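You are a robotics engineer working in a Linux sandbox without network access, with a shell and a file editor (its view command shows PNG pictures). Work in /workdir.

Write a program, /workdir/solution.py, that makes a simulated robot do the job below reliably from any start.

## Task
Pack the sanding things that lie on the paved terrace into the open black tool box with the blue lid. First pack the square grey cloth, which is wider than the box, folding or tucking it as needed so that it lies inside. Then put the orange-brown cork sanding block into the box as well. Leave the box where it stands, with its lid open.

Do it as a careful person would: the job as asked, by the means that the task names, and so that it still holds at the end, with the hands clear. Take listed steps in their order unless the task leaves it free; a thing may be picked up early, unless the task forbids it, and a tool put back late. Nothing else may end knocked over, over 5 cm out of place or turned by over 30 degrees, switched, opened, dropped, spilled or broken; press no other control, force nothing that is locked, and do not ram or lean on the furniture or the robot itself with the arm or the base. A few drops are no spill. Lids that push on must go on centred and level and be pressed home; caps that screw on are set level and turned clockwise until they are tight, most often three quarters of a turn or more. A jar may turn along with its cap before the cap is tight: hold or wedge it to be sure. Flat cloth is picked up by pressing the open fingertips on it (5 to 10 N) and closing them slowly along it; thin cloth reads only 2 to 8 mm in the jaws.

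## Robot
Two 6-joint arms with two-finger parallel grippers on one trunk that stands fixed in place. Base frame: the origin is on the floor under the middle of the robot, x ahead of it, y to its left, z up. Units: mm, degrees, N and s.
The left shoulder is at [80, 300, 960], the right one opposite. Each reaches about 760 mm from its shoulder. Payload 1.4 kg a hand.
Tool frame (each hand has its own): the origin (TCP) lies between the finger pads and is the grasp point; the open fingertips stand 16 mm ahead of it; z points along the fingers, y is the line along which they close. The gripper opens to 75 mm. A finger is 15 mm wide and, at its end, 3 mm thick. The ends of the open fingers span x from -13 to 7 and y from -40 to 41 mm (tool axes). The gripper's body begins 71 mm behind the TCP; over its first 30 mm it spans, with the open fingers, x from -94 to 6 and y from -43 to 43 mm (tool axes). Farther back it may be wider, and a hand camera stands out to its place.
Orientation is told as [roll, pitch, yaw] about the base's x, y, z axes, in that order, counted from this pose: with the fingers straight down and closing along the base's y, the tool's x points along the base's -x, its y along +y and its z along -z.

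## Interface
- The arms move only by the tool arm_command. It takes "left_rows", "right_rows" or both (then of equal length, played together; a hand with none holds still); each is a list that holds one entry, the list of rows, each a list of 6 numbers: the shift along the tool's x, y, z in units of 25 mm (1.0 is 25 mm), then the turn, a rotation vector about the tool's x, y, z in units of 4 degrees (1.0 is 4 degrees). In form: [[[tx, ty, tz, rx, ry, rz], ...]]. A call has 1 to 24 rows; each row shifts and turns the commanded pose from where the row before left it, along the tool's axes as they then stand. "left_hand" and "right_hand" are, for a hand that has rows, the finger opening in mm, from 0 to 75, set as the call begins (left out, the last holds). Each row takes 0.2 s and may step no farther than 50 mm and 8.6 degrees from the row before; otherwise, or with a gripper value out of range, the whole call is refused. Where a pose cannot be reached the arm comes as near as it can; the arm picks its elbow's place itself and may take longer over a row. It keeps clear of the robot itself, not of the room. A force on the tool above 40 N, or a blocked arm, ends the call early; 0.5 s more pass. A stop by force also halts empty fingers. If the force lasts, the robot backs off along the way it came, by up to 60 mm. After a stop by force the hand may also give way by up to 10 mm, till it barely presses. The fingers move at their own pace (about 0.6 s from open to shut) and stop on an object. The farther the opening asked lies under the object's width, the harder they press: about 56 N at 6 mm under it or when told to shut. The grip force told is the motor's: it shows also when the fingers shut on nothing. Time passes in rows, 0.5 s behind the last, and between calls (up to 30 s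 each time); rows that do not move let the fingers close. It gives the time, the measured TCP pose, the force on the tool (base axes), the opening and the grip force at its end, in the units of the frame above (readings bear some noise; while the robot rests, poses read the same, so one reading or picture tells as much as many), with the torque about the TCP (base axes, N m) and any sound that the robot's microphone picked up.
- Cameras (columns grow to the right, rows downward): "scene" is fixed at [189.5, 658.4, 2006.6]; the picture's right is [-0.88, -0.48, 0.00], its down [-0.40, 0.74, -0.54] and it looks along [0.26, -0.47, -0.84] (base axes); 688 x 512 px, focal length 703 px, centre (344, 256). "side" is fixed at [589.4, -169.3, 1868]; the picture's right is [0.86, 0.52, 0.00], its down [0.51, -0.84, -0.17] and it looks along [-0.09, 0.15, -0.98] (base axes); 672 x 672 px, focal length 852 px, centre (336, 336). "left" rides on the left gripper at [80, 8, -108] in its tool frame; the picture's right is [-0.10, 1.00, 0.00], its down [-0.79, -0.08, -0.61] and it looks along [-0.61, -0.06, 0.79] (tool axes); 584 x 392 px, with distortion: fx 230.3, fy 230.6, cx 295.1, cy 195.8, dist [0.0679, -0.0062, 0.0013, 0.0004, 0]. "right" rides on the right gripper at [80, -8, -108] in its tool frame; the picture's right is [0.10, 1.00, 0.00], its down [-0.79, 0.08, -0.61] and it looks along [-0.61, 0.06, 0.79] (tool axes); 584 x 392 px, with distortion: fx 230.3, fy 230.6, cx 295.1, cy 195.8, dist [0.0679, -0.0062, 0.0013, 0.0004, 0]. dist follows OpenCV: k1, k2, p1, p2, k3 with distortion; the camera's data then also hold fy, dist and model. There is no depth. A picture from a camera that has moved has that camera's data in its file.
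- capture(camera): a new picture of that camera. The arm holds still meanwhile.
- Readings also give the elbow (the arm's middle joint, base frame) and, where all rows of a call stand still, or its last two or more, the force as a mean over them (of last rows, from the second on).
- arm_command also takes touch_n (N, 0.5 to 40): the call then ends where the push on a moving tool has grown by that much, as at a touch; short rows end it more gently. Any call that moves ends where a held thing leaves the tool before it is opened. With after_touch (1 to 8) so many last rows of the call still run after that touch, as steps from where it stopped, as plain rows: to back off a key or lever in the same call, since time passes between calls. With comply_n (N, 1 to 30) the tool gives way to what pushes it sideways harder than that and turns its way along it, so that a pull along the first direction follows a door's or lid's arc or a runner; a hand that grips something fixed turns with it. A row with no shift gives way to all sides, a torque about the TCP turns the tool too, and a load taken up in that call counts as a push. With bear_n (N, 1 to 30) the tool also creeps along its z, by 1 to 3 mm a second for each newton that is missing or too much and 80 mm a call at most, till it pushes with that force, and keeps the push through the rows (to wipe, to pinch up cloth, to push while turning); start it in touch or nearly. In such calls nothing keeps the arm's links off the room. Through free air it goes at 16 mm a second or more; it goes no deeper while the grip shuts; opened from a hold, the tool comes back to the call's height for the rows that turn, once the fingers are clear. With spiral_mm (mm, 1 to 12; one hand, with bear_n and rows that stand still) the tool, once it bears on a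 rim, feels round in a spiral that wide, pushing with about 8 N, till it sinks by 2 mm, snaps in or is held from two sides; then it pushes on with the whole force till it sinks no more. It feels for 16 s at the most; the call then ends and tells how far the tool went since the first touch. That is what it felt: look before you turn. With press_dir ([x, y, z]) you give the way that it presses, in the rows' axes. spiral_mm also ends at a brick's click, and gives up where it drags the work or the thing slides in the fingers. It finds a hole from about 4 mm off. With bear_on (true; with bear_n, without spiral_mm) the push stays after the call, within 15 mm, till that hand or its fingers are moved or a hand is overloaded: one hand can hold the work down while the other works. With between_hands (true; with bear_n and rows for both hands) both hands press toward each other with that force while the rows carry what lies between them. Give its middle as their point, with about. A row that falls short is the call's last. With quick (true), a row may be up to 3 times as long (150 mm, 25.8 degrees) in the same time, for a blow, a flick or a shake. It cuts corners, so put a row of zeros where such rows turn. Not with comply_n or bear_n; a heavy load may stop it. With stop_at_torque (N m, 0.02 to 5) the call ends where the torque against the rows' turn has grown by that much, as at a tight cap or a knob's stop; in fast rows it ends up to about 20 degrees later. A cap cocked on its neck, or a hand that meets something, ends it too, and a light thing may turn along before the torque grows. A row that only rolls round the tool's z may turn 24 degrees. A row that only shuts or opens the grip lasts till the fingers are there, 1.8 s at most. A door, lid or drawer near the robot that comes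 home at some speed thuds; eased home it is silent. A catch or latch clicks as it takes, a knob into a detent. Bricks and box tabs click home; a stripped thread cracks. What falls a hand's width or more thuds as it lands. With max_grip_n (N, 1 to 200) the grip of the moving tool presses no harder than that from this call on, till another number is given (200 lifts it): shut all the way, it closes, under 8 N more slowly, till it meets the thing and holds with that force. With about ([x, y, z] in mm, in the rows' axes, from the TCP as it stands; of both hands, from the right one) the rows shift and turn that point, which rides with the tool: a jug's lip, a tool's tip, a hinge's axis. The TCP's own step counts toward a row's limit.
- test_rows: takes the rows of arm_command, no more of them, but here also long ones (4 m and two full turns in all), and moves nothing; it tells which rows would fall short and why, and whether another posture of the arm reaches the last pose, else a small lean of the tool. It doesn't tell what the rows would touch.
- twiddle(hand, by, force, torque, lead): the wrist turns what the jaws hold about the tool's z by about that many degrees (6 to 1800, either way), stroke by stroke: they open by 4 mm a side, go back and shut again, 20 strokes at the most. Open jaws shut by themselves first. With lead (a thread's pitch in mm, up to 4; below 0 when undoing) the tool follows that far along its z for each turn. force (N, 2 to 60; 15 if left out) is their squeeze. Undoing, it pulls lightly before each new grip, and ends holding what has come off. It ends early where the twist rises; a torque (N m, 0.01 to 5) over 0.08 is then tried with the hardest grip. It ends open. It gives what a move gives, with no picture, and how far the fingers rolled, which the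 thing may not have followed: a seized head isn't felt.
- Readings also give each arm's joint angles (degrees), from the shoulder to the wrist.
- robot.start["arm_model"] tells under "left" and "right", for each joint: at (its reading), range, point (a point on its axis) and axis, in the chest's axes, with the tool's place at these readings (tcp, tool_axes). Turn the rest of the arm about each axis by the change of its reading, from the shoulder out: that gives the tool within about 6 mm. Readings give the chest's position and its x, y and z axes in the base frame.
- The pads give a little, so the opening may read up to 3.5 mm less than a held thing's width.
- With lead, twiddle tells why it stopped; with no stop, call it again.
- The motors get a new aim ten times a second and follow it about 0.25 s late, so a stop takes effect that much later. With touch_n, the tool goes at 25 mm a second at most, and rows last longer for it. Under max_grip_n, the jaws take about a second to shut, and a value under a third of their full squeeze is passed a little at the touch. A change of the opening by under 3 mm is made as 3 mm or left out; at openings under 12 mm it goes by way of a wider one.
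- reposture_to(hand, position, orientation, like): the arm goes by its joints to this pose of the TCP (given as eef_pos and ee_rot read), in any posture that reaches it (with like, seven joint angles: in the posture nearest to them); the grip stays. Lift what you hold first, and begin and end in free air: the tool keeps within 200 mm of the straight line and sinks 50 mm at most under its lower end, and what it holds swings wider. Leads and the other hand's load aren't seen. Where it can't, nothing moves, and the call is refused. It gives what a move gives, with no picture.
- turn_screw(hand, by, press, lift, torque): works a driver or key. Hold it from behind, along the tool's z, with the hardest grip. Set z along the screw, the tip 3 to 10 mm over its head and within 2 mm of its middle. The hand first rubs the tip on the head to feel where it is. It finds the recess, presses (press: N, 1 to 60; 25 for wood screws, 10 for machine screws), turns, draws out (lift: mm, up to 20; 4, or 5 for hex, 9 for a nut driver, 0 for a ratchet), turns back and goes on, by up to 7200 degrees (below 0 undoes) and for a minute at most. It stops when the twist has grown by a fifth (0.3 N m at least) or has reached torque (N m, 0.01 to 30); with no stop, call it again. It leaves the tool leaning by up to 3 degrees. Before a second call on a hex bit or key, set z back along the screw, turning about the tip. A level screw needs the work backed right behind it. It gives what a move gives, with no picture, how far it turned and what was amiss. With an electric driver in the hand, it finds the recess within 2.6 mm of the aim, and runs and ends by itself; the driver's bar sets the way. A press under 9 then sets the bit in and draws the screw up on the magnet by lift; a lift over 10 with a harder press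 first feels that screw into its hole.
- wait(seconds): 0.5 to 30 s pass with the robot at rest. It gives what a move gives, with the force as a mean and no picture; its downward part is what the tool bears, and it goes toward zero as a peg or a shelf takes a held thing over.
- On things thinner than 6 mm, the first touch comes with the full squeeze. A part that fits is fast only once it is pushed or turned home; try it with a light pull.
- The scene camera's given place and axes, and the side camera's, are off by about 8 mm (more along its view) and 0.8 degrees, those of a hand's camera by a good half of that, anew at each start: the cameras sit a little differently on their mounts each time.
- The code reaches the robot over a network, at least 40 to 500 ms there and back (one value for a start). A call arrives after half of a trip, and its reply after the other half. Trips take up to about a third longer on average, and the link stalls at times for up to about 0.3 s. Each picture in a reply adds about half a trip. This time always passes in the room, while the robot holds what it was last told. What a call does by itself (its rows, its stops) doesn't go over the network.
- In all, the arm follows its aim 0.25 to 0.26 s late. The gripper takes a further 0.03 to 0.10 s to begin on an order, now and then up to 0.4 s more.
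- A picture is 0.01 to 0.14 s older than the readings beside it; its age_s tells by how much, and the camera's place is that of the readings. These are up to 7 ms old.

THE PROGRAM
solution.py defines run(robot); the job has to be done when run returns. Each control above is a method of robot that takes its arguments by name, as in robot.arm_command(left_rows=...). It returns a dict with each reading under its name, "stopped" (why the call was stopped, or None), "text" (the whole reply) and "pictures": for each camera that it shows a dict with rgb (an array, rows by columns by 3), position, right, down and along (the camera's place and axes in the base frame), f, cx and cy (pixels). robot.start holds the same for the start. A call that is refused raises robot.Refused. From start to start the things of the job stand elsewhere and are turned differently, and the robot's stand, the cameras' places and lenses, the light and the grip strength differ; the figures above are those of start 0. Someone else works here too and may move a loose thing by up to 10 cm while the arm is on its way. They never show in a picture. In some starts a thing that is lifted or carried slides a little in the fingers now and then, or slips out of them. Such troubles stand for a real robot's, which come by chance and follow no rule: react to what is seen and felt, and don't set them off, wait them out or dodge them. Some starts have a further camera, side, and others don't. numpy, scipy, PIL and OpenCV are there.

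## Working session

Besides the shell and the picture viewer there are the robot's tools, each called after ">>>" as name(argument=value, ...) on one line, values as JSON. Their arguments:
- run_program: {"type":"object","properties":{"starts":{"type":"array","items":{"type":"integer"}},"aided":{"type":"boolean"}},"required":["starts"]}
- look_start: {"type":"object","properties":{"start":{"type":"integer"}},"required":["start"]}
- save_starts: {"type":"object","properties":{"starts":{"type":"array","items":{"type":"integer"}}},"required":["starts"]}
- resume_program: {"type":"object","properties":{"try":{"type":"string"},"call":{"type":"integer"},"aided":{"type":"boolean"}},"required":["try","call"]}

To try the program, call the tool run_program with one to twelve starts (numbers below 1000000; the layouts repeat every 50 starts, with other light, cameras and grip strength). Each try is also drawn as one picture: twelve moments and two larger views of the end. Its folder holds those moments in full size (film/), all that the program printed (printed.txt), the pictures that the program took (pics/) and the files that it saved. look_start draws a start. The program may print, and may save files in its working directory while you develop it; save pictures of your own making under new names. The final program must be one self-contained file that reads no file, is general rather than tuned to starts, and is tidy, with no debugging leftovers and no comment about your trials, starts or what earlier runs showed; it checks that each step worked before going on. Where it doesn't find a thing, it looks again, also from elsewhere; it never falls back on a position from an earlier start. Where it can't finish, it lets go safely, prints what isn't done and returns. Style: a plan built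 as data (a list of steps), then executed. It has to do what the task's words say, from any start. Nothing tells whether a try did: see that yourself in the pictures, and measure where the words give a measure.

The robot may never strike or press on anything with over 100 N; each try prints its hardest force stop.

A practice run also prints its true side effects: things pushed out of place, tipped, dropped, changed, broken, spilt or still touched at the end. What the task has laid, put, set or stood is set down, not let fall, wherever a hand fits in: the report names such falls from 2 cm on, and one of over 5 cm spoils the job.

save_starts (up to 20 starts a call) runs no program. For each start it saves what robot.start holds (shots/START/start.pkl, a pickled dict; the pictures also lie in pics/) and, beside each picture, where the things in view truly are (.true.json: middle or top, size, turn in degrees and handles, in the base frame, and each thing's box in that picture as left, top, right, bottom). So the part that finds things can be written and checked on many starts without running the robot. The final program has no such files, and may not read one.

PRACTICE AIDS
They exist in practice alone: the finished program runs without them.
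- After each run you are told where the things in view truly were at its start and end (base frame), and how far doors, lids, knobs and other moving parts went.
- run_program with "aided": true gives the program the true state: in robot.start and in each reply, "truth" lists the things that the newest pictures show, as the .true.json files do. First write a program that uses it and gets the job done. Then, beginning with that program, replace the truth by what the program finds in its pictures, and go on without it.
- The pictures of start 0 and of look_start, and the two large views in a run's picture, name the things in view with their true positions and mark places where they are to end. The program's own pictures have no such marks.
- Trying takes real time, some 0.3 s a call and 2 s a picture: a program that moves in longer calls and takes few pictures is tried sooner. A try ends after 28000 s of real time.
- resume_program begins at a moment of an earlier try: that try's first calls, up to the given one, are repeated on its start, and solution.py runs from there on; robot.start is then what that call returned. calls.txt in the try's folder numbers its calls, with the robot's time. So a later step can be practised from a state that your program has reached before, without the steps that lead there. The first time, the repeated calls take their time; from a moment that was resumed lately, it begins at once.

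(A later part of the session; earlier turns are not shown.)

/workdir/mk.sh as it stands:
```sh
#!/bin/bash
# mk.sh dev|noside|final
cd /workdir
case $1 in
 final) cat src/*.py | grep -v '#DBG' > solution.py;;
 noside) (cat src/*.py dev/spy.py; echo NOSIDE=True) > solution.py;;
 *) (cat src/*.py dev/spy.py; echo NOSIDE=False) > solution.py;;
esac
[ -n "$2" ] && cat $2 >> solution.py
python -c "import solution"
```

>>> run_program(starts=[125,127,131,132,133,134,135,136,137,138,139,140], aided=true)

```text
start 125: the program ran to its end; ended at 260 s after 116 calls; force stops 0; side effects: none; picture: runs/019_start125/film.png
truly, at the start (base frame, mm): rag middle [609.0, 389.0, 803.0], its own corners [[747.0, 524.0, 803.0], [483.0, 528.0, 804.0], [476.0, 261.0, 803.0], [740.0, 258.0, 804.0]], 100% lying open; tool box middle [606.0, -54.0, 861.0], turned -92.0 degrees; sanding block middle [574.0, -355.0, 815.0], turned 109.0 degrees; started screw middle [770.0, -353.0, 845.0], turned -90.0 degrees; wood chip middle [778.0, 254.0, 801.0], turned 10.0 degrees; brown screw box left flap middle [798.0, 414.0, 910.0], turned to 6.0 degrees (shut 0.0, open 110.0); short batten middle [813.0, -353.0, 827.0], turned 0.0 degrees; pointed picket middle [769.0, -516.0, 809.0], turned -90.0 degrees
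truly, at the end (base frame, mm): rag middle [631.0, 45.0, 825.0], its own corners [[614.0, -69.0, 806.0], [606.0, 86.0, 807.0], [561.0, 85.0, 808.0], [622.0, 25.0, 808.0]], 32% lying open; tool box middle [606.0, -54.0, 861.0], turned -92.0 degrees; sanding block middle [611.0, -104.0, 822.0], turned 88.0 degrees
truly, parts that move: brown screw box left flap turns from 0 (shut) to 110 (open) degrees: 6 at the start, 6 to 6 on the way, 6 at the end; brown screw box lock tab turns from -89 (shut) to 110 (open) degrees: 22 at the start, 22 to 22 on the way, 22 at the end; tool box lid turns from 0 (shut) to 105 (open) degrees: 105 at the start, 105 to 105 on the way, 105 at the end; brown screw box lid turns from 0 (shut) to 170 (open) degrees: 177.2 at the start, 177.2 to 177.2 on the way, 177.2 at the end; brown screw box right flap turns from 0 (shut) to 110 (open) degrees: 14 at the start, 14 to 14 on the way, 14 at the end; tape hook slides from 0 (shut) to 56 (open) mm: 56 at the start, 56 to 56 on the way, 56 at the end; outer tape length slides from 0 (shut) to 56 (open) mm: 56 at the start, 56 to 56 on the way, 56 at the end; inner tape length slides from 0 (shut) to 56 (open) mm: 56 at the start, 56 to 56 on the way, 56 at the end
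164 #22 miss 41.18 ['stopped in row 10 (right hand): the held thing left the tool; the commanded pose is now the measured one'] [-12.7  53.9  30.7  76.2   8.8 -53.2]
165 #22 Could not lift the block: stopped in row 10 (right hand): the held thing left the tool; the commanded pose is now the measured one
177 #25 Could not see that the block lies inside: it is not in the box
260 #40 Done: the cloth and the sanding block lie in the tool box.

start 127: the program ran to its end; ended at 215 s after 89 calls; force stops 0; side effects: none; picture: runs/019_start127/film.png
truly, at the start (base frame, mm): rag middle [609.0, 389.0, 803.0], its own corners [[747.0, 524.0, 803.0], [483.0, 528.0, 804.0], [476.0, 261.0, 803.0], [740.0, 258.0, 804.0]], 100% lying open; tool box middle [579.0, 21.0, 861.0], turned -101.0 degrees; sanding block middle [547.0, -279.0, 815.0], turned -172.0 degrees; brown screw box left flap middle [798.0, 414.0, 910.0], turned to 6.0 degrees (shut 0.0, open 110.0); short batten middle [813.0, -353.0, 827.0], turned 0.0 degrees; pointed picket middle [769.0, -516.0, 809.0], turned -90.0 degrees
truly, at the end (base frame, mm): rag middle [596.0, 118.0, 831.0], its own corners [[654.0, 83.0, 810.0], [561.0, 165.0, 808.0], [528.0, 149.0, 807.0], [543.0, 73.0, 807.0]], 25% lying open; tool box middle [579.0, 21.0, 861.0], turned -101.0 degrees; sanding block middle [563.0, -89.0, 819.0], turned -100.0 degrees
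truly, parts that move: brown screw box left flap turns from 0 (shut) to 110 (open) degrees: 6 at the start, 6 to 6 on the way, 6 at the end; brown screw box lock tab turns from -89 (shut) to 110 (open) degrees: 22 at the start, 22 to 22 on the way, 22 at the end; tool box lid turns from 0 (shut) to 105 (open) degrees: 105 at the start, 105 to 105 on the way, 105 at the end; brown screw box lid turns from 0 (shut) to 170 (open) degrees: 177.2 at the start, 177.2 to 177.2 on the way, 177.2 at the end; brown screw box right flap turns from 0 (shut) to 110 (open) degrees: 14 at the start, 14 to 14 on the way, 14 at the end; tape hook slides from 0 (shut) to 56 (open) mm: 56 at the start, 56 to 56 on the way, 56 at the end
214 #30 Done: the cloth and the sanding block lie in the tool box.

start 131: the program ran to its end; ended at 296 s after 110 calls; force stops 0; side effects: none; picture: runs/019_start131/film.png
truly, at the start (base frame, mm): rag middle [559.0, 389.0, 803.0], its own corners [[697.0, 524.0, 803.0], [433.0, 528.0, 804.0], [426.0, 261.0, 803.0], [690.0, 258.0, 804.0]], 100% lying open; tool box middle [535.0, 37.0, 861.0], turned 83.0 degrees; sanding block middle [490.0, -343.0, 815.0], turned 83.0 degrees; started screw middle [720.0, -353.0, 845.0], turned -90.0 degrees; brown screw box left flap middle [748.0, 414.0, 910.0], turned to 6.0 degrees (shut 0.0, open 110.0); short batten middle [763.0, -353.0, 827.0], turned 0.0 degrees; tool box lid middle [361.0, 57.0, 1017.0], turned to 105.0 degrees (shut 0.0, open 105.0); pointed picket middle [719.0, -516.0, 809.0], turned -90.0 degrees; brown screw box lock tab middle [803.0, 363.0, 912.0], turned to 22.0 degrees (shut -89.0, open 110.0); brown screw box middle [813.0, 392.0, 854.0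], turned -18.0 degrees
truly, at the end (base frame, mm): rag middle [506.0, 131.0, 828.0], its own corners [[528.0, 56.0, 807.0], [589.0, 91.0, 810.0], [541.0, 143.0, 808.0], [462.0, 206.0, 807.0]], 24% lying open; tool box middle [535.0, 37.0, 861.0], turned 84.0 degrees; sanding block middle [544.0, -78.0, 819.0], turned -95.0 degrees
truly, parts that move: brown screw box left flap turns from 0 (shut) to 110 (open) degrees: 6 at the start, 6 to 6 on the way, 6 at the end; tool box lid turns from 0 (shut) to 105 (open) degrees: 105 at the start, 105 to 105 on the way, 105 at the end; brown screw box lock tab turns from -89 (shut) to 110 (open) degrees: 22 at the start, 22 to 22 on the way, 22 at the end; brown screw box lid turns from 0 (shut) to 170 (open) degrees: 177.2 at the start, 177.2 to 177.2 on the way, 177.2 at the end; brown screw box right flap turns from 0 (shut) to 110 (open) degrees: 14 at the start, 14 to 14 on the way, 14 at the end; tape hook slides from 0 (shut) to 56 (open) mm: 56 at the start, 56 to 56 on the way, 56 at the end; outer tape length slides from 0 (shut) to 56 (open) mm: 56 at the start, 56 to 56 on the way, 56 at the end; middle tape length slides from 0 (shut) to 56 (open) mm: 56 at the start, 56 to 56 on the way, 56 at the end
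191 #21 Could not grip the block: the sanding block has been moved
295 #36 Done: the cloth and the sanding block lie in the tool box.

start 132: the program ran to its end; ended at 206 s after 91 calls; force stops 0; side effects: none; picture: runs/019_start132/film.png
truly, at the start (base frame, mm): rag middle [559.0, 389.0, 803.0], its own corners [[697.0, 524.0, 803.0], [433.0, 528.0, 804.0], [426.0, 261.0, 803.0], [690.0, 258.0, 804.0]], 100% lying open; tool box middle [570.0, 20.0, 861.0], turned -90.0 degrees; sanding block middle [573.0, -245.0, 815.0], turned -4.0 degrees; started screw middle [720.0, -353.0, 845.0], turned -90.0 degrees; brown screw box left flap middle [748.0, 414.0, 910.0], turned to 6.0 degrees (shut 0.0, open 110.0); short batten middle [763.0, -353.0, 827.0], turned 0.0 degrees; pointed picket middle [719.0, -516.0, 809.0], turned -90.0 degrees; brown screw box lock tab middle [803.0, 363.0, 912.0], turned to 22.0 degrees (shut -89.0, open 110.0); started screw middle [808.0, -353.0, 845.0], turned -90.0 degrees; brown screw box middle [813.0, 392.0, 854.0], turned -18.0 degrees; wood chip middle [827.0, 303.0, 801.0], turned -40.0 degrees
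truly, at the end (base frame, mm): rag middle [573.0, 118.0, 830.0], its own corners [[600.0, 33.0, 807.0], [576.0, 178.0, 807.0], [531.0, 173.0, 811.0], [558.0, 120.0, 807.0]], 28% lying open; tool box middle [570.0, 20.0, 861.0], turned -90.0 degrees; sanding block middle [589.0, -39.0, 822.0], turned -85.0 degrees
truly, parts that move: brown screw box left flap turns from 0 (shut) to 110 (open) degrees: 6 at the start, 6 to 6 on the way, 6 at the end; brown screw box lock tab turns from -89 (shut) to 110 (open) degrees: 22 at the start, 22 to 22 on the way, 22 at the end; tool box lid turns from 0 (shut) to 105 (open) degrees: 105 at the start, 105 to 105 on the way, 105 at the end; brown screw box lid turns from 0 (shut) to 170 (open) degrees: 177.2 at the start, 177.2 to 177.2 on the way, 177.2 at the end; brown screw box right flap turns from 0 (shut) to 110 (open) degrees: 14 at the start, 14 to 14 on the way, 14 at the end; tape hook slides from 0 (shut) to 56 (open) mm: 56 at the start, 56 to 56 on the way, 56 at the end; outer tape length slides from 0 (shut) to 56 (open) mm: 56 at the start, 56 to 56 on the way, 56 at the end; inner tape length slides from 0 (shut) to 56 (open) mm: 56 at the start, 56 to 56 on the way, 56 at the end
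205 #30 Done: the cloth and the sanding block lie in the tool box.

start 133: the program ran to its end; ended at 260 s after 96 calls; force stops 0; side effects: none; picture: runs/019_start133/film.png
truly, at the start (base frame, mm): rag middle [609.0, 389.0, 803.0], its own corners [[747.0, 524.0, 803.0], [483.0, 528.0, 804.0], [476.0, 261.0, 803.0], [740.0, 258.0, 804.0]], 100% lying open; tool box middle [607.0, 37.0, 861.0], turned 83.0 degrees; sanding block middle [632.0, -278.0, 815.0], turned -137.0 degrees; tool box lid middle [434.0, 57.0, 1017.0], turned to 105.0 degrees (shut 0.0, open 105.0); started screw middle [770.0, -353.0, 845.0], turned -90.0 degrees; short batten middle [813.0, -353.0, 827.0], turned 0.0 degrees; pointed picket middle [769.0, -516.0, 809.0], turned -90.0 degrees
truly, at the end (base frame, mm): rag middle [612.0, 160.0, 831.0], its own corners [[626.0, 37.0, 807.0], [631.0, 121.0, 807.0], [574.0, 171.0, 810.0], [532.0, 191.0, 825.0]], 25% lying open; tool box middle [607.0, 37.0, 861.0], turned 83.0 degrees; sanding block middle [613.0, -83.0, 819.0], turned -99.0 degrees
truly, parts that move: tool box lid turns from 0 (shut) to 105 (open) degrees: 105 at the start, 105 to 105 on the way, 105 at the end; brown screw box left flap turns from 0 (shut) to 110 (open) degrees: 6 at the start, 6 to 6 on the way, 6 at the end; brown screw box lock tab turns from -89 (shut) to 110 (open) degrees: 22 at the start, 22 to 22 on the way, 22 at the end; brown screw box lid turns from 0 (shut) to 170 (open) degrees: 177.2 at the start, 177.2 to 177.2 on the way, 177.2 at the end; brown screw box right flap turns from 0 (shut) to 110 (open) degrees: 14 at the start, 14 to 14 on the way, 14 at the end; tape hook slides from 0 (shut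) to 56 (open) mm: 56 at the start, 56 to 56 on the way, 56 at the end; outer tape length slides from 0 (shut) to 56 (open) mm: 56 at the start, 56 to 56 on the way, 56 at the end; middle tape length slides from 0 (shut) to 56 (open) mm: 56 at the start, 56 to 56 on the way, 56 at the end
259 #30 Done: the cloth and the sanding block lie in the tool box.

start 134: the program ran to its end; ended at 245 s after 95 calls; force stops 0; side effects: none; picture: runs/019_start134/film.png
truly, at the start (base frame, mm): rag middle [559.0, 389.0, 803.0], its own corners [[697.0, 524.0, 803.0], [433.0, 528.0, 804.0], [426.0, 261.0, 803.0], [690.0, 258.0, 804.0]], 100% lying open; tool box middle [545.0, -20.0, 861.0], turned 71.0 degrees; sanding block middle [475.0, -375.0, 815.0], turned -129.0 degrees; tool box lid middle [379.0, 35.0, 1017.0], turned to 105.0 degrees (shut 0.0, open 105.0); brown screw box left flap middle [748.0, 414.0, 910.0], turned to 6.0 degrees (shut 0.0, open 110.0); short batten middle [763.0, -353.0, 827.0], turned 0.0 degrees; pointed picket middle [719.0, -516.0, 809.0], turned -90.0 degrees; brown screw box lock tab middle [803.0, 363.0, 912.0], turned to 22.0 degrees (shut -89.0, open 110.0); started screw middle [808.0, -353.0, 845.0], turned -90.0 degrees; brown screw box middle [813.0, 392.0, 854.0], turned -18.0 degrees; wood chip middle [827.0, 303.0, 801.0], turned -40.0 degrees
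truly, at the end (base frame, mm): rag middle [558.0, 94.0, 835.0], its own corners [[498.0, 67.0, 821.0], [565.0, 44.0, 806.0], [549.0, 100.0, 812.0], [489.0, 101.0, 810.0]], 18% lying open; tool box middle [545.0, -20.0, 861.0], turned 72.0 degrees; sanding block middle [521.0, -65.0, 819.0], turned 86.0 degrees
truly, parts that move: tool box lid turns from 0 (shut) to 105 (open) degrees: 105 at the start, 105 to 105 on the way, 105 at the end; brown screw box left flap turns from 0 (shut) to 110 (open) degrees: 6 at the start, 6 to 6 on the way, 6 at the end; brown screw box lock tab turns from -89 (shut) to 110 (open) degrees: 22 at the start, 22 to 22 on the way, 22 at the end; brown screw box lid turns from 0 (shut) to 170 (open) degrees: 177.2 at the start, 177.2 to 177.2 on the way, 177.2 at the end; brown screw box right flap turns from 0 (shut) to 110 (open) degrees: 14 at the start, 14 to 14 on the way, 14 at the end; tape hook slides from 0 (shut) to 56 (open) mm: 56 at the start, 56 to 56 on the way, 56 at the end
244 #30 Done: the cloth and the sanding block lie in the tool box.

start 135: the program ran to its end; ended at 303 s after 108 calls; force stops 0; side effects: none; picture: runs/019_start135/film.png
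truly, at the start (base frame, mm): rag middle [559.0, 339.0, 803.0], its own corners [[697.0, 474.0, 803.0], [433.0, 478.0, 804.0], [426.0, 211.0, 803.0], [690.0, 208.0, 804.0]], 100% lying open; tool box middle [527.0, -31.0, 861.0], turned 76.0 degrees; sanding block middle [425.0, -403.0, 815.0], turned -124.0 degrees; tool box lid middle [357.0, 10.0, 1017.0], turned to 105.0 degrees (shut 0.0, open 105.0); brown screw box left flap middle [748.0, 364.0, 910.0], turned to 6.0 degrees (shut 0.0, open 110.0); short batten middle [763.0, -403.0, 827.0], turned 0.0 degrees; brown screw box lock tab middle [803.0, 313.0, 912.0], turned to 22.0 degrees (shut -89.0, open 110.0); pointed picket middle [719.0, -566.0, 809.0], turned -90.0 degrees; brown screw box middle [813.0, 342.0, 854.0], turned -18.0 degrees; wood chip middle [719.0, 567.0, 801.0], turned 25.0 degrees; wood chip middle [827.0, 253.0, 801.0], turned -40.0 degrees
truly, at the end (base frame, mm): rag middle [513.0, 82.0, 835.0], its own corners [[485.0, 24.0, 807.0], [562.0, 29.0, 807.0], [541.0, 70.0, 807.0], [470.0, 124.0, 807.0]], 22% lying open; tool box middle [527.0, -31.0, 861.0], turned 77.0 degrees; sanding block middle [519.0, -75.0, 819.0], turned 85.0 degrees
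truly, parts that move: tool box lid turns from 0 (shut) to 105 (open) degrees: 105 at the start, 105 to 105 on the way, 105 at the end; brown screw box left flap turns from 0 (shut) to 110 (open) degrees: 6 at the start, 6 to 6 on the way, 6 at the end; brown screw box lock tab turns from -89 (shut) to 110 (open) degrees: 22 at the start, 22 to 22 on the way, 22 at the end; brown screw box lid turns from 0 (shut) to 170 (open) degrees: 177.2 at the start, 177.2 to 177.2 on the way, 177.2 at the end; brown screw box right flap turns from 0 (shut) to 110 (open) degrees: 14 at the start, 14 to 14 on the way, 14 at the end; tape hook slides from 0 (shut) to 56 (open) mm: 56 at the start, 56 to 56 on the way, 56 at the end; outer tape length slides from 0 (shut) to 56 (open) mm: 56 at the start, 56 to 56 on the way, 56 at the end; middle tape length slides from 0 (shut) to 56 (open) mm: 56 at the start, 56 to 56 on the way, 56 at the end
199 #21 Could not grip the block: the sanding block has been moved
302 #36 Done: the cloth and the sanding block lie in the tool box.

start 136: the program ran to its end; ended at 261 s after 112 calls; force stops 0; side effects: none; picture: runs/019_start136/film.png
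truly, at the start (base frame, mm): rag middle [559.0, 389.0, 803.0], its own corners [[697.0, 524.0, 803.0], [433.0, 528.0, 804.0], [426.0, 261.0, 803.0], [690.0, 258.0, 804.0]], 100% lying open; tool box middle [570.0, 20.0, 861.0], turned -90.0 degrees; sanding block middle [565.0, -245.0, 815.0], turned -172.0 degrees; brown screw box left flap middle [748.0, 414.0, 910.0], turned to 6.0 degrees (shut 0.0, open 110.0); short batten middle [763.0, -353.0, 827.0], turned 0.0 degrees; pointed picket middle [719.0, -516.0, 809.0], turned -90.0 degrees; brown screw box lock tab middle [803.0, 363.0, 912.0], turned to 22.0 degrees (shut -89.0, open 110.0); brown screw box middle [813.0, 392.0, 854.0], turned -18.0 degrees; wood chip middle [827.0, 303.0, 801.0], turned -40.0 degrees
truly, at the end (base frame, mm): rag middle [578.0, 119.0, 824.0], its own corners [[628.0, 49.0, 808.0], [616.0, 181.0, 807.0], [483.0, 138.0, 807.0], [530.0, 122.0, 806.0]], 36% lying open; tool box middle [570.0, 20.0, 861.0], turned -90.0 degrees; sanding block middle [586.0, -33.0, 819.0], turned -94.0 degrees
truly, parts that move: brown screw box left flap turns from 0 (shut) to 110 (open) degrees: 6 at the start, 6 to 6 on the way, 6 at the end; brown screw box lock tab turns from -89 (shut) to 110 (open) degrees: 22 at the start, 22 to 22 on the way, 22 at the end; tool box lid turns from 0 (shut) to 105 (open) degrees: 105 at the start, 105 to 105 on the way, 105 at the end; brown screw box lid turns from 0 (shut) to 170 (open) degrees: 177.2 at the start, 177.2 to 177.2 on the way, 177.2 at the end; brown screw box right flap turns from 0 (shut) to 110 (open) degrees: 14 at the start, 14 to 14 on the way, 14 at the end; tape hook slides from 0 (shut) to 56 (open) mm: 56 at the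 start, 56 to 56 on the way, 56 at the end; outer tape length slides from 0 (shut) to 56 (open) mm: 56 at the start, 56 to 56 on the way, 56 at the end
165 #22 miss 35.84 ['stopped in row 10 (right hand): the held thing left the tool; the commanded pose is now the measured one'] [-2.6 30.5 75.2 37.4 21.8 -6.3]
166 #22 Could not lift the block: stopped in row 10 (right hand): the held thing left the tool; the commanded pose is now the measured one
176 #25 Could not see that the block lies inside: it is not in the box
261 #40 Done: the cloth and the sanding block lie in the tool box.

start 137: the program ran to its end; ended at 304 s after 105 calls; force stops 0; side effects: none; picture: runs/019_start137/film.png
truly, at the start (base frame, mm): rag middle [609.0, 339.0, 803.0], its own corners [[747.0, 474.0, 803.0], [483.0, 478.0, 804.0], [476.0, 211.0, 803.0], [740.0, 208.0, 804.0]], 100% lying open; tool box middle [514.0, -20.0, 861.0], turned 88.0 degrees; sanding block middle [475.0, -301.0, 815.0], turned -158.0 degrees; tool box lid middle [339.0, -14.0, 1017.0], turned to 105.0 degrees (shut 0.0, open 105.0); started screw middle [770.0, -403.0, 845.0], turned -90.0 degrees; brown screw box left flap middle [798.0, 364.0, 910.0], turned to 6.0 degrees (shut 0.0, open 110.0); short batten middle [813.0, -403.0, 827.0], turned 0.0 degrees
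truly, at the end (base frame, mm): rag middle [538.0, 63.0, 830.0], its own corners [[581.0, 27.0, 810.0], [534.0, 60.0, 806.0], [522.0, 112.0, 807.0], [470.0, 121.0, 811.0]], 26% lying open; tool box middle [514.0, -20.0, 861.0], turned 88.0 degrees; sanding block middle [512.0, -134.0, 819.0], turned -94.0 degrees
truly, parts that move: tool box lid turns from 0 (shut) to 105 (open) degrees: 105 at the start, 105 to 105 on the way, 105 at the end; brown screw box left flap turns from 0 (shut) to 110 (open) degrees: 6 at the start, 6 to 6 on the way, 6 at the end; brown screw box lock tab turns from -89 (shut) to 110 (open) degrees: 22 at the start, 22 to 22 on the way, 22 at the end; brown screw box lid turns from 0 (shut) to 170 (open) degrees: 177.2 at the start, 177.2 to 177.2 on the way, 177.2 at the end; brown screw box right flap turns from 0 (shut) to 110 (open) degrees: 14 at the start, 14 to 14 on the way, 14 at the end; tape hook slides from 0 (shut) to 56 (open) mm: 56 at the start, 56 to 56 on the way, 56 at the end; inner tape length slides from 0 (shut) to 56 (open) mm: 56 at the start, 56 to 56 on the way, 56 at the end
196 #22 Could not grip the block: the sanding block has been moved
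303 #37 Done: the cloth and the sanding block lie in the tool box.

start 138: the program ran to its end; ended at 224 s after 89 calls; force stops 0; side effects: none; picture: runs/019_start138/film.png
truly, at the start (base frame, mm): rag middle [559.0, 339.0, 803.0], its own corners [[697.0, 474.0, 803.0], [433.0, 478.0, 804.0], [426.0, 211.0, 803.0], [690.0, 208.0, 804.0]], 100% lying open; tool box middle [570.0, -30.0, 861.0], turned -90.0 degrees; sanding block middle [541.0, -347.0, 815.0], turned -59.0 degrees; started screw middle [720.0, -403.0, 845.0], turned -90.0 degrees; wood chip middle [728.0, 204.0, 801.0], turned 10.0 degrees; brown screw box left flap middle [748.0, 364.0, 910.0], turned to 6.0 degrees (shut 0.0, open 110.0); short batten middle [763.0, -403.0, 827.0], turned 0.0 degrees; brown screw box lock tab middle [803.0, 313.0, 912.0], turned to 22.0 degrees (shut -89.0, open 110.0); pointed picket middle [719.0, -566.0, 809.0], turned -90.0 degrees; brown screw box middle [813.0, 342.0, 854.0], turned -18.0 degrees; started screw middle [808.0, -403.0, 845.0], turned -90.0 degrees; wood chip middle [827.0, 253.0, 801.0], turned -40.0 degrees
truly, at the end (base frame, mm): rag middle [566.0, 66.0, 832.0], its own corners [[602.0, 18.0, 807.0], [571.0, 158.0, 807.0], [521.0, 76.0, 811.0], [533.0, 65.0, 806.0]], 25% lying open; tool box middle [570.0, -30.0, 861.0], turned -90.0 degrees; sanding block middle [574.0, -94.0, 819.0], turned -90.0 degrees
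truly, parts that move: brown screw box left flap turns from 0 (shut) to 110 (open) degrees: 6 at the start, 6 to 6 on the way, 6 at the end; brown screw box lock tab turns from -89 (shut) to 110 (open) degrees: 22 at the start, 22 to 22 on the way, 22 at the end; tool box lid turns from 0 (shut) to 105 (open) degrees: 105 at the start, 105 to 105 on the way, 105 at the end; brown screw box lid turns from 0 (shut) to 170 (open) degrees: 177.2 at the start, 177.2 to 177.2 on the way, 177.2 at the end; brown screw box right flap turns from 0 (shut) to 110 (open) degrees: 14 at the start, 14 to 14 on the way, 14 at the end; tape hook slides from 0 (shut) to 56 (open) mm: 56 at the start, 56 to 56 on the way, 56 at the end
223 #30 Done: the cloth and the sanding block lie in the tool box.

start 139: the program ran to its end; ended at 210 s after 90 calls; force stops 0; side effects: none; picture: runs/019_start139/film.png
truly, at the start (base frame, mm): rag middle [559.0, 389.0, 803.0], its own corners [[697.0, 524.0, 803.0], [433.0, 528.0, 804.0], [426.0, 261.0, 803.0], [690.0, 258.0, 804.0]], 100% lying open; tool box middle [563.0, 16.0, 861.0], turned -97.0 degrees; sanding block middle [493.0, -325.0, 815.0], turned -168.0 degrees; started screw middle [720.0, -353.0, 845.0], turned -90.0 degrees; brown screw box left flap middle [748.0, 414.0, 910.0], turned to 6.0 degrees (shut 0.0, open 110.0); short batten middle [763.0, -353.0, 827.0], turned 0.0 degrees; pointed picket middle [719.0, -516.0, 809.0], turned -90.0 degrees; brown screw box lock tab middle [803.0, 363.0, 912.0], turned to 22.0 degrees (shut -89.0, open 110.0); brown screw box middle [813.0, 392.0, 854.0], turned -18.0 degrees
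truly, at the end (base frame, mm): rag middle [579.0, 108.0, 833.0], its own corners [[606.0, 2.0, 809.0], [564.0, 158.0, 806.0], [536.0, 151.0, 813.0], [548.0, 88.0, 811.0]], 29% lying open; tool box middle [563.0, 16.0, 861.0], turned -96.0 degrees; sanding block middle [559.0, -44.0, 819.0], turned 88.0 degrees
truly, parts that move: brown screw box left flap turns from 0 (shut) to 110 (open) degrees: 6 at the start, 6 to 6 on the way, 6 at the end; brown screw box lock tab turns from -89 (shut) to 110 (open) degrees: 22 at the start, 22 to 22 on the way, 22 at the end; tool box lid turns from 0 (shut) to 105 (open) degrees: 105 at the start, 105 to 105 on the way, 105 at the end; brown screw box lid turns from 0 (shut) to 170 (open) degrees: 177.2 at the start, 177.2 to 177.2 on the way, 177.2 at the end; brown screw box right flap turns from 0 (shut) to 110 (open) degrees: 14 at the start, 14 to 14 on the way, 14 at the end; tape hook slides from 0 (shut) to 56 (open) mm: 56 at the start, 56 to 56 on the way, 56 at the end; outer tape length slides from 0 (shut) to 56 (open) mm: 56 at the start, 56 to 56 on the way, 56 at the end; middle tape length slides from 0 (shut) to 56 (open) mm: 56 at the start, 56 to 56 on the way, 56 at the end
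210 #30 Done: the cloth and the sanding block lie in the tool box.

start 140: the program ran to its end; ended at 234 s after 91 calls; force stops 0; side effects: none; picture: runs/019_start140/film.png
truly, at the start (base frame, mm): rag middle [559.0, 339.0, 803.0], its own corners [[697.0, 474.0, 803.0], [433.0, 478.0, 804.0], [426.0, 211.0, 803.0], [690.0, 208.0, 804.0]], 100% lying open; tool box middle [569.0, -19.0, 861.0], turned -83.0 degrees; sanding block middle [431.0, -324.0, 815.0], turned 50.0 degrees; started screw middle [720.0, -403.0, 845.0], turned -90.0 degrees; short batten middle [763.0, -403.0, 827.0], turned 0.0 degrees; pointed picket middle [719.0, -566.0, 809.0], turned -90.0 degrees; brown screw box middle [813.0, 342.0, 854.0], turned -18.0 degrees; started screw middle [808.0, -403.0, 845.0], turned -90.0 degrees
truly, at the end (base frame, mm): rag middle [567.0, 75.0, 830.0], its own corners [[620.0, 42.0, 808.0], [595.0, 174.0, 809.0], [490.0, 57.0, 807.0], [518.0, 63.0, 807.0]], 27% lying open; tool box middle [569.0, -19.0, 861.0], turned -82.0 degrees; sanding block middle [590.0, -81.0, 819.0], turned -84.0 degrees
truly, parts that move: brown screw box left flap turns from 0 (shut) to 110 (open) degrees: 6 at the start, 6 to 6 on the way, 6 at the end; brown screw box lock tab turns from -89 (shut) to 110 (open) degrees: 22 at the start, 22 to 22 on the way, 22 at the end; tool box lid turns from 0 (shut) to 105 (open) degrees: 105 at the start, 105 to 105 on the way, 105 at the end; brown screw box lid turns from 0 (shut) to 170 (open) degrees: 177.2 at the start, 177.2 to 177.2 on the way, 177.2 at the end; brown screw box right flap turns from 0 (shut) to 110 (open) degrees: 14 at the start, 14 to 14 on the way, 14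 at the end; tape hook slides from 0 (shut) to 56 (open) mm: 56 at the start, 56 to 56 on the way, 56 at the end; outer tape length slides from 0 (shut) to 56 (open) mm: 56 at the start, 56 to 56 on the way, 56 at the end; middle tape length slides from 0 (shut) to 56 (open) mm: 56 at the start, 56 to 56 on the way, 56 at the end
233 #31 Done: the cloth and the sanding block lie in the tool box.
```

```bash
cd /workdir && grep -h "TRUE tool box" runs/019_start{131,134,135,139,140}/log.txt; for d in runs/019_*; do echo $d $(ls $d/pics | grep -c side) $(grep -E "  gap | grip [0-9]" $d/log.txt | cut -d' ' -f3- | tr '\n' ' '); done; ./mk.sh noside
```

```text
0 #0       TRUE tool box [535.  37. 861.  83.] 
0 #0       TRUE tool box [545. -20. 861.  71.] 
0 #0       TRUE tool box [527. -31. 861.  76.] 
0 #0       TRUE tool box [563.  16. 861. -97.] 
0 #0       TRUE tool box [569. -19. 861. -83.] 
runs/019_start125 20 grip 62.60 grip 61.20 gap 1.24 5.40 3.95
runs/019_start127 16 grip 61.40 gap 1.13 0.00 5.47
runs/019_start131 18 grip 61.60 gap 1.36 0.00 12.84
runs/019_start132 16 grip 63.80 gap -2.44 10.31 8.61
runs/019_start133 16 grip 61.40 gap 0.21 0.00 13.01
runs/019_start134 16 grip 61.00 gap -2.32 9.44 2.07
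runs/019_start135 18 grip 61.20 gap -0.52 3.44 6.09
runs/019_start136 20 grip 63.80 grip 61.00 gap 4.93 20.12 8.26
runs/019_start137 18 grip 61.40 gap 0.51 0.00 12.94
runs/019_start138 16 grip 61.20 gap -0.25 3.87 4.34
runs/019_start139 16 grip 61.20 gap 1.41 16.56 2.25
runs/019_start140 16 grip 61.00 gap -0.46 13.15 6.89
```

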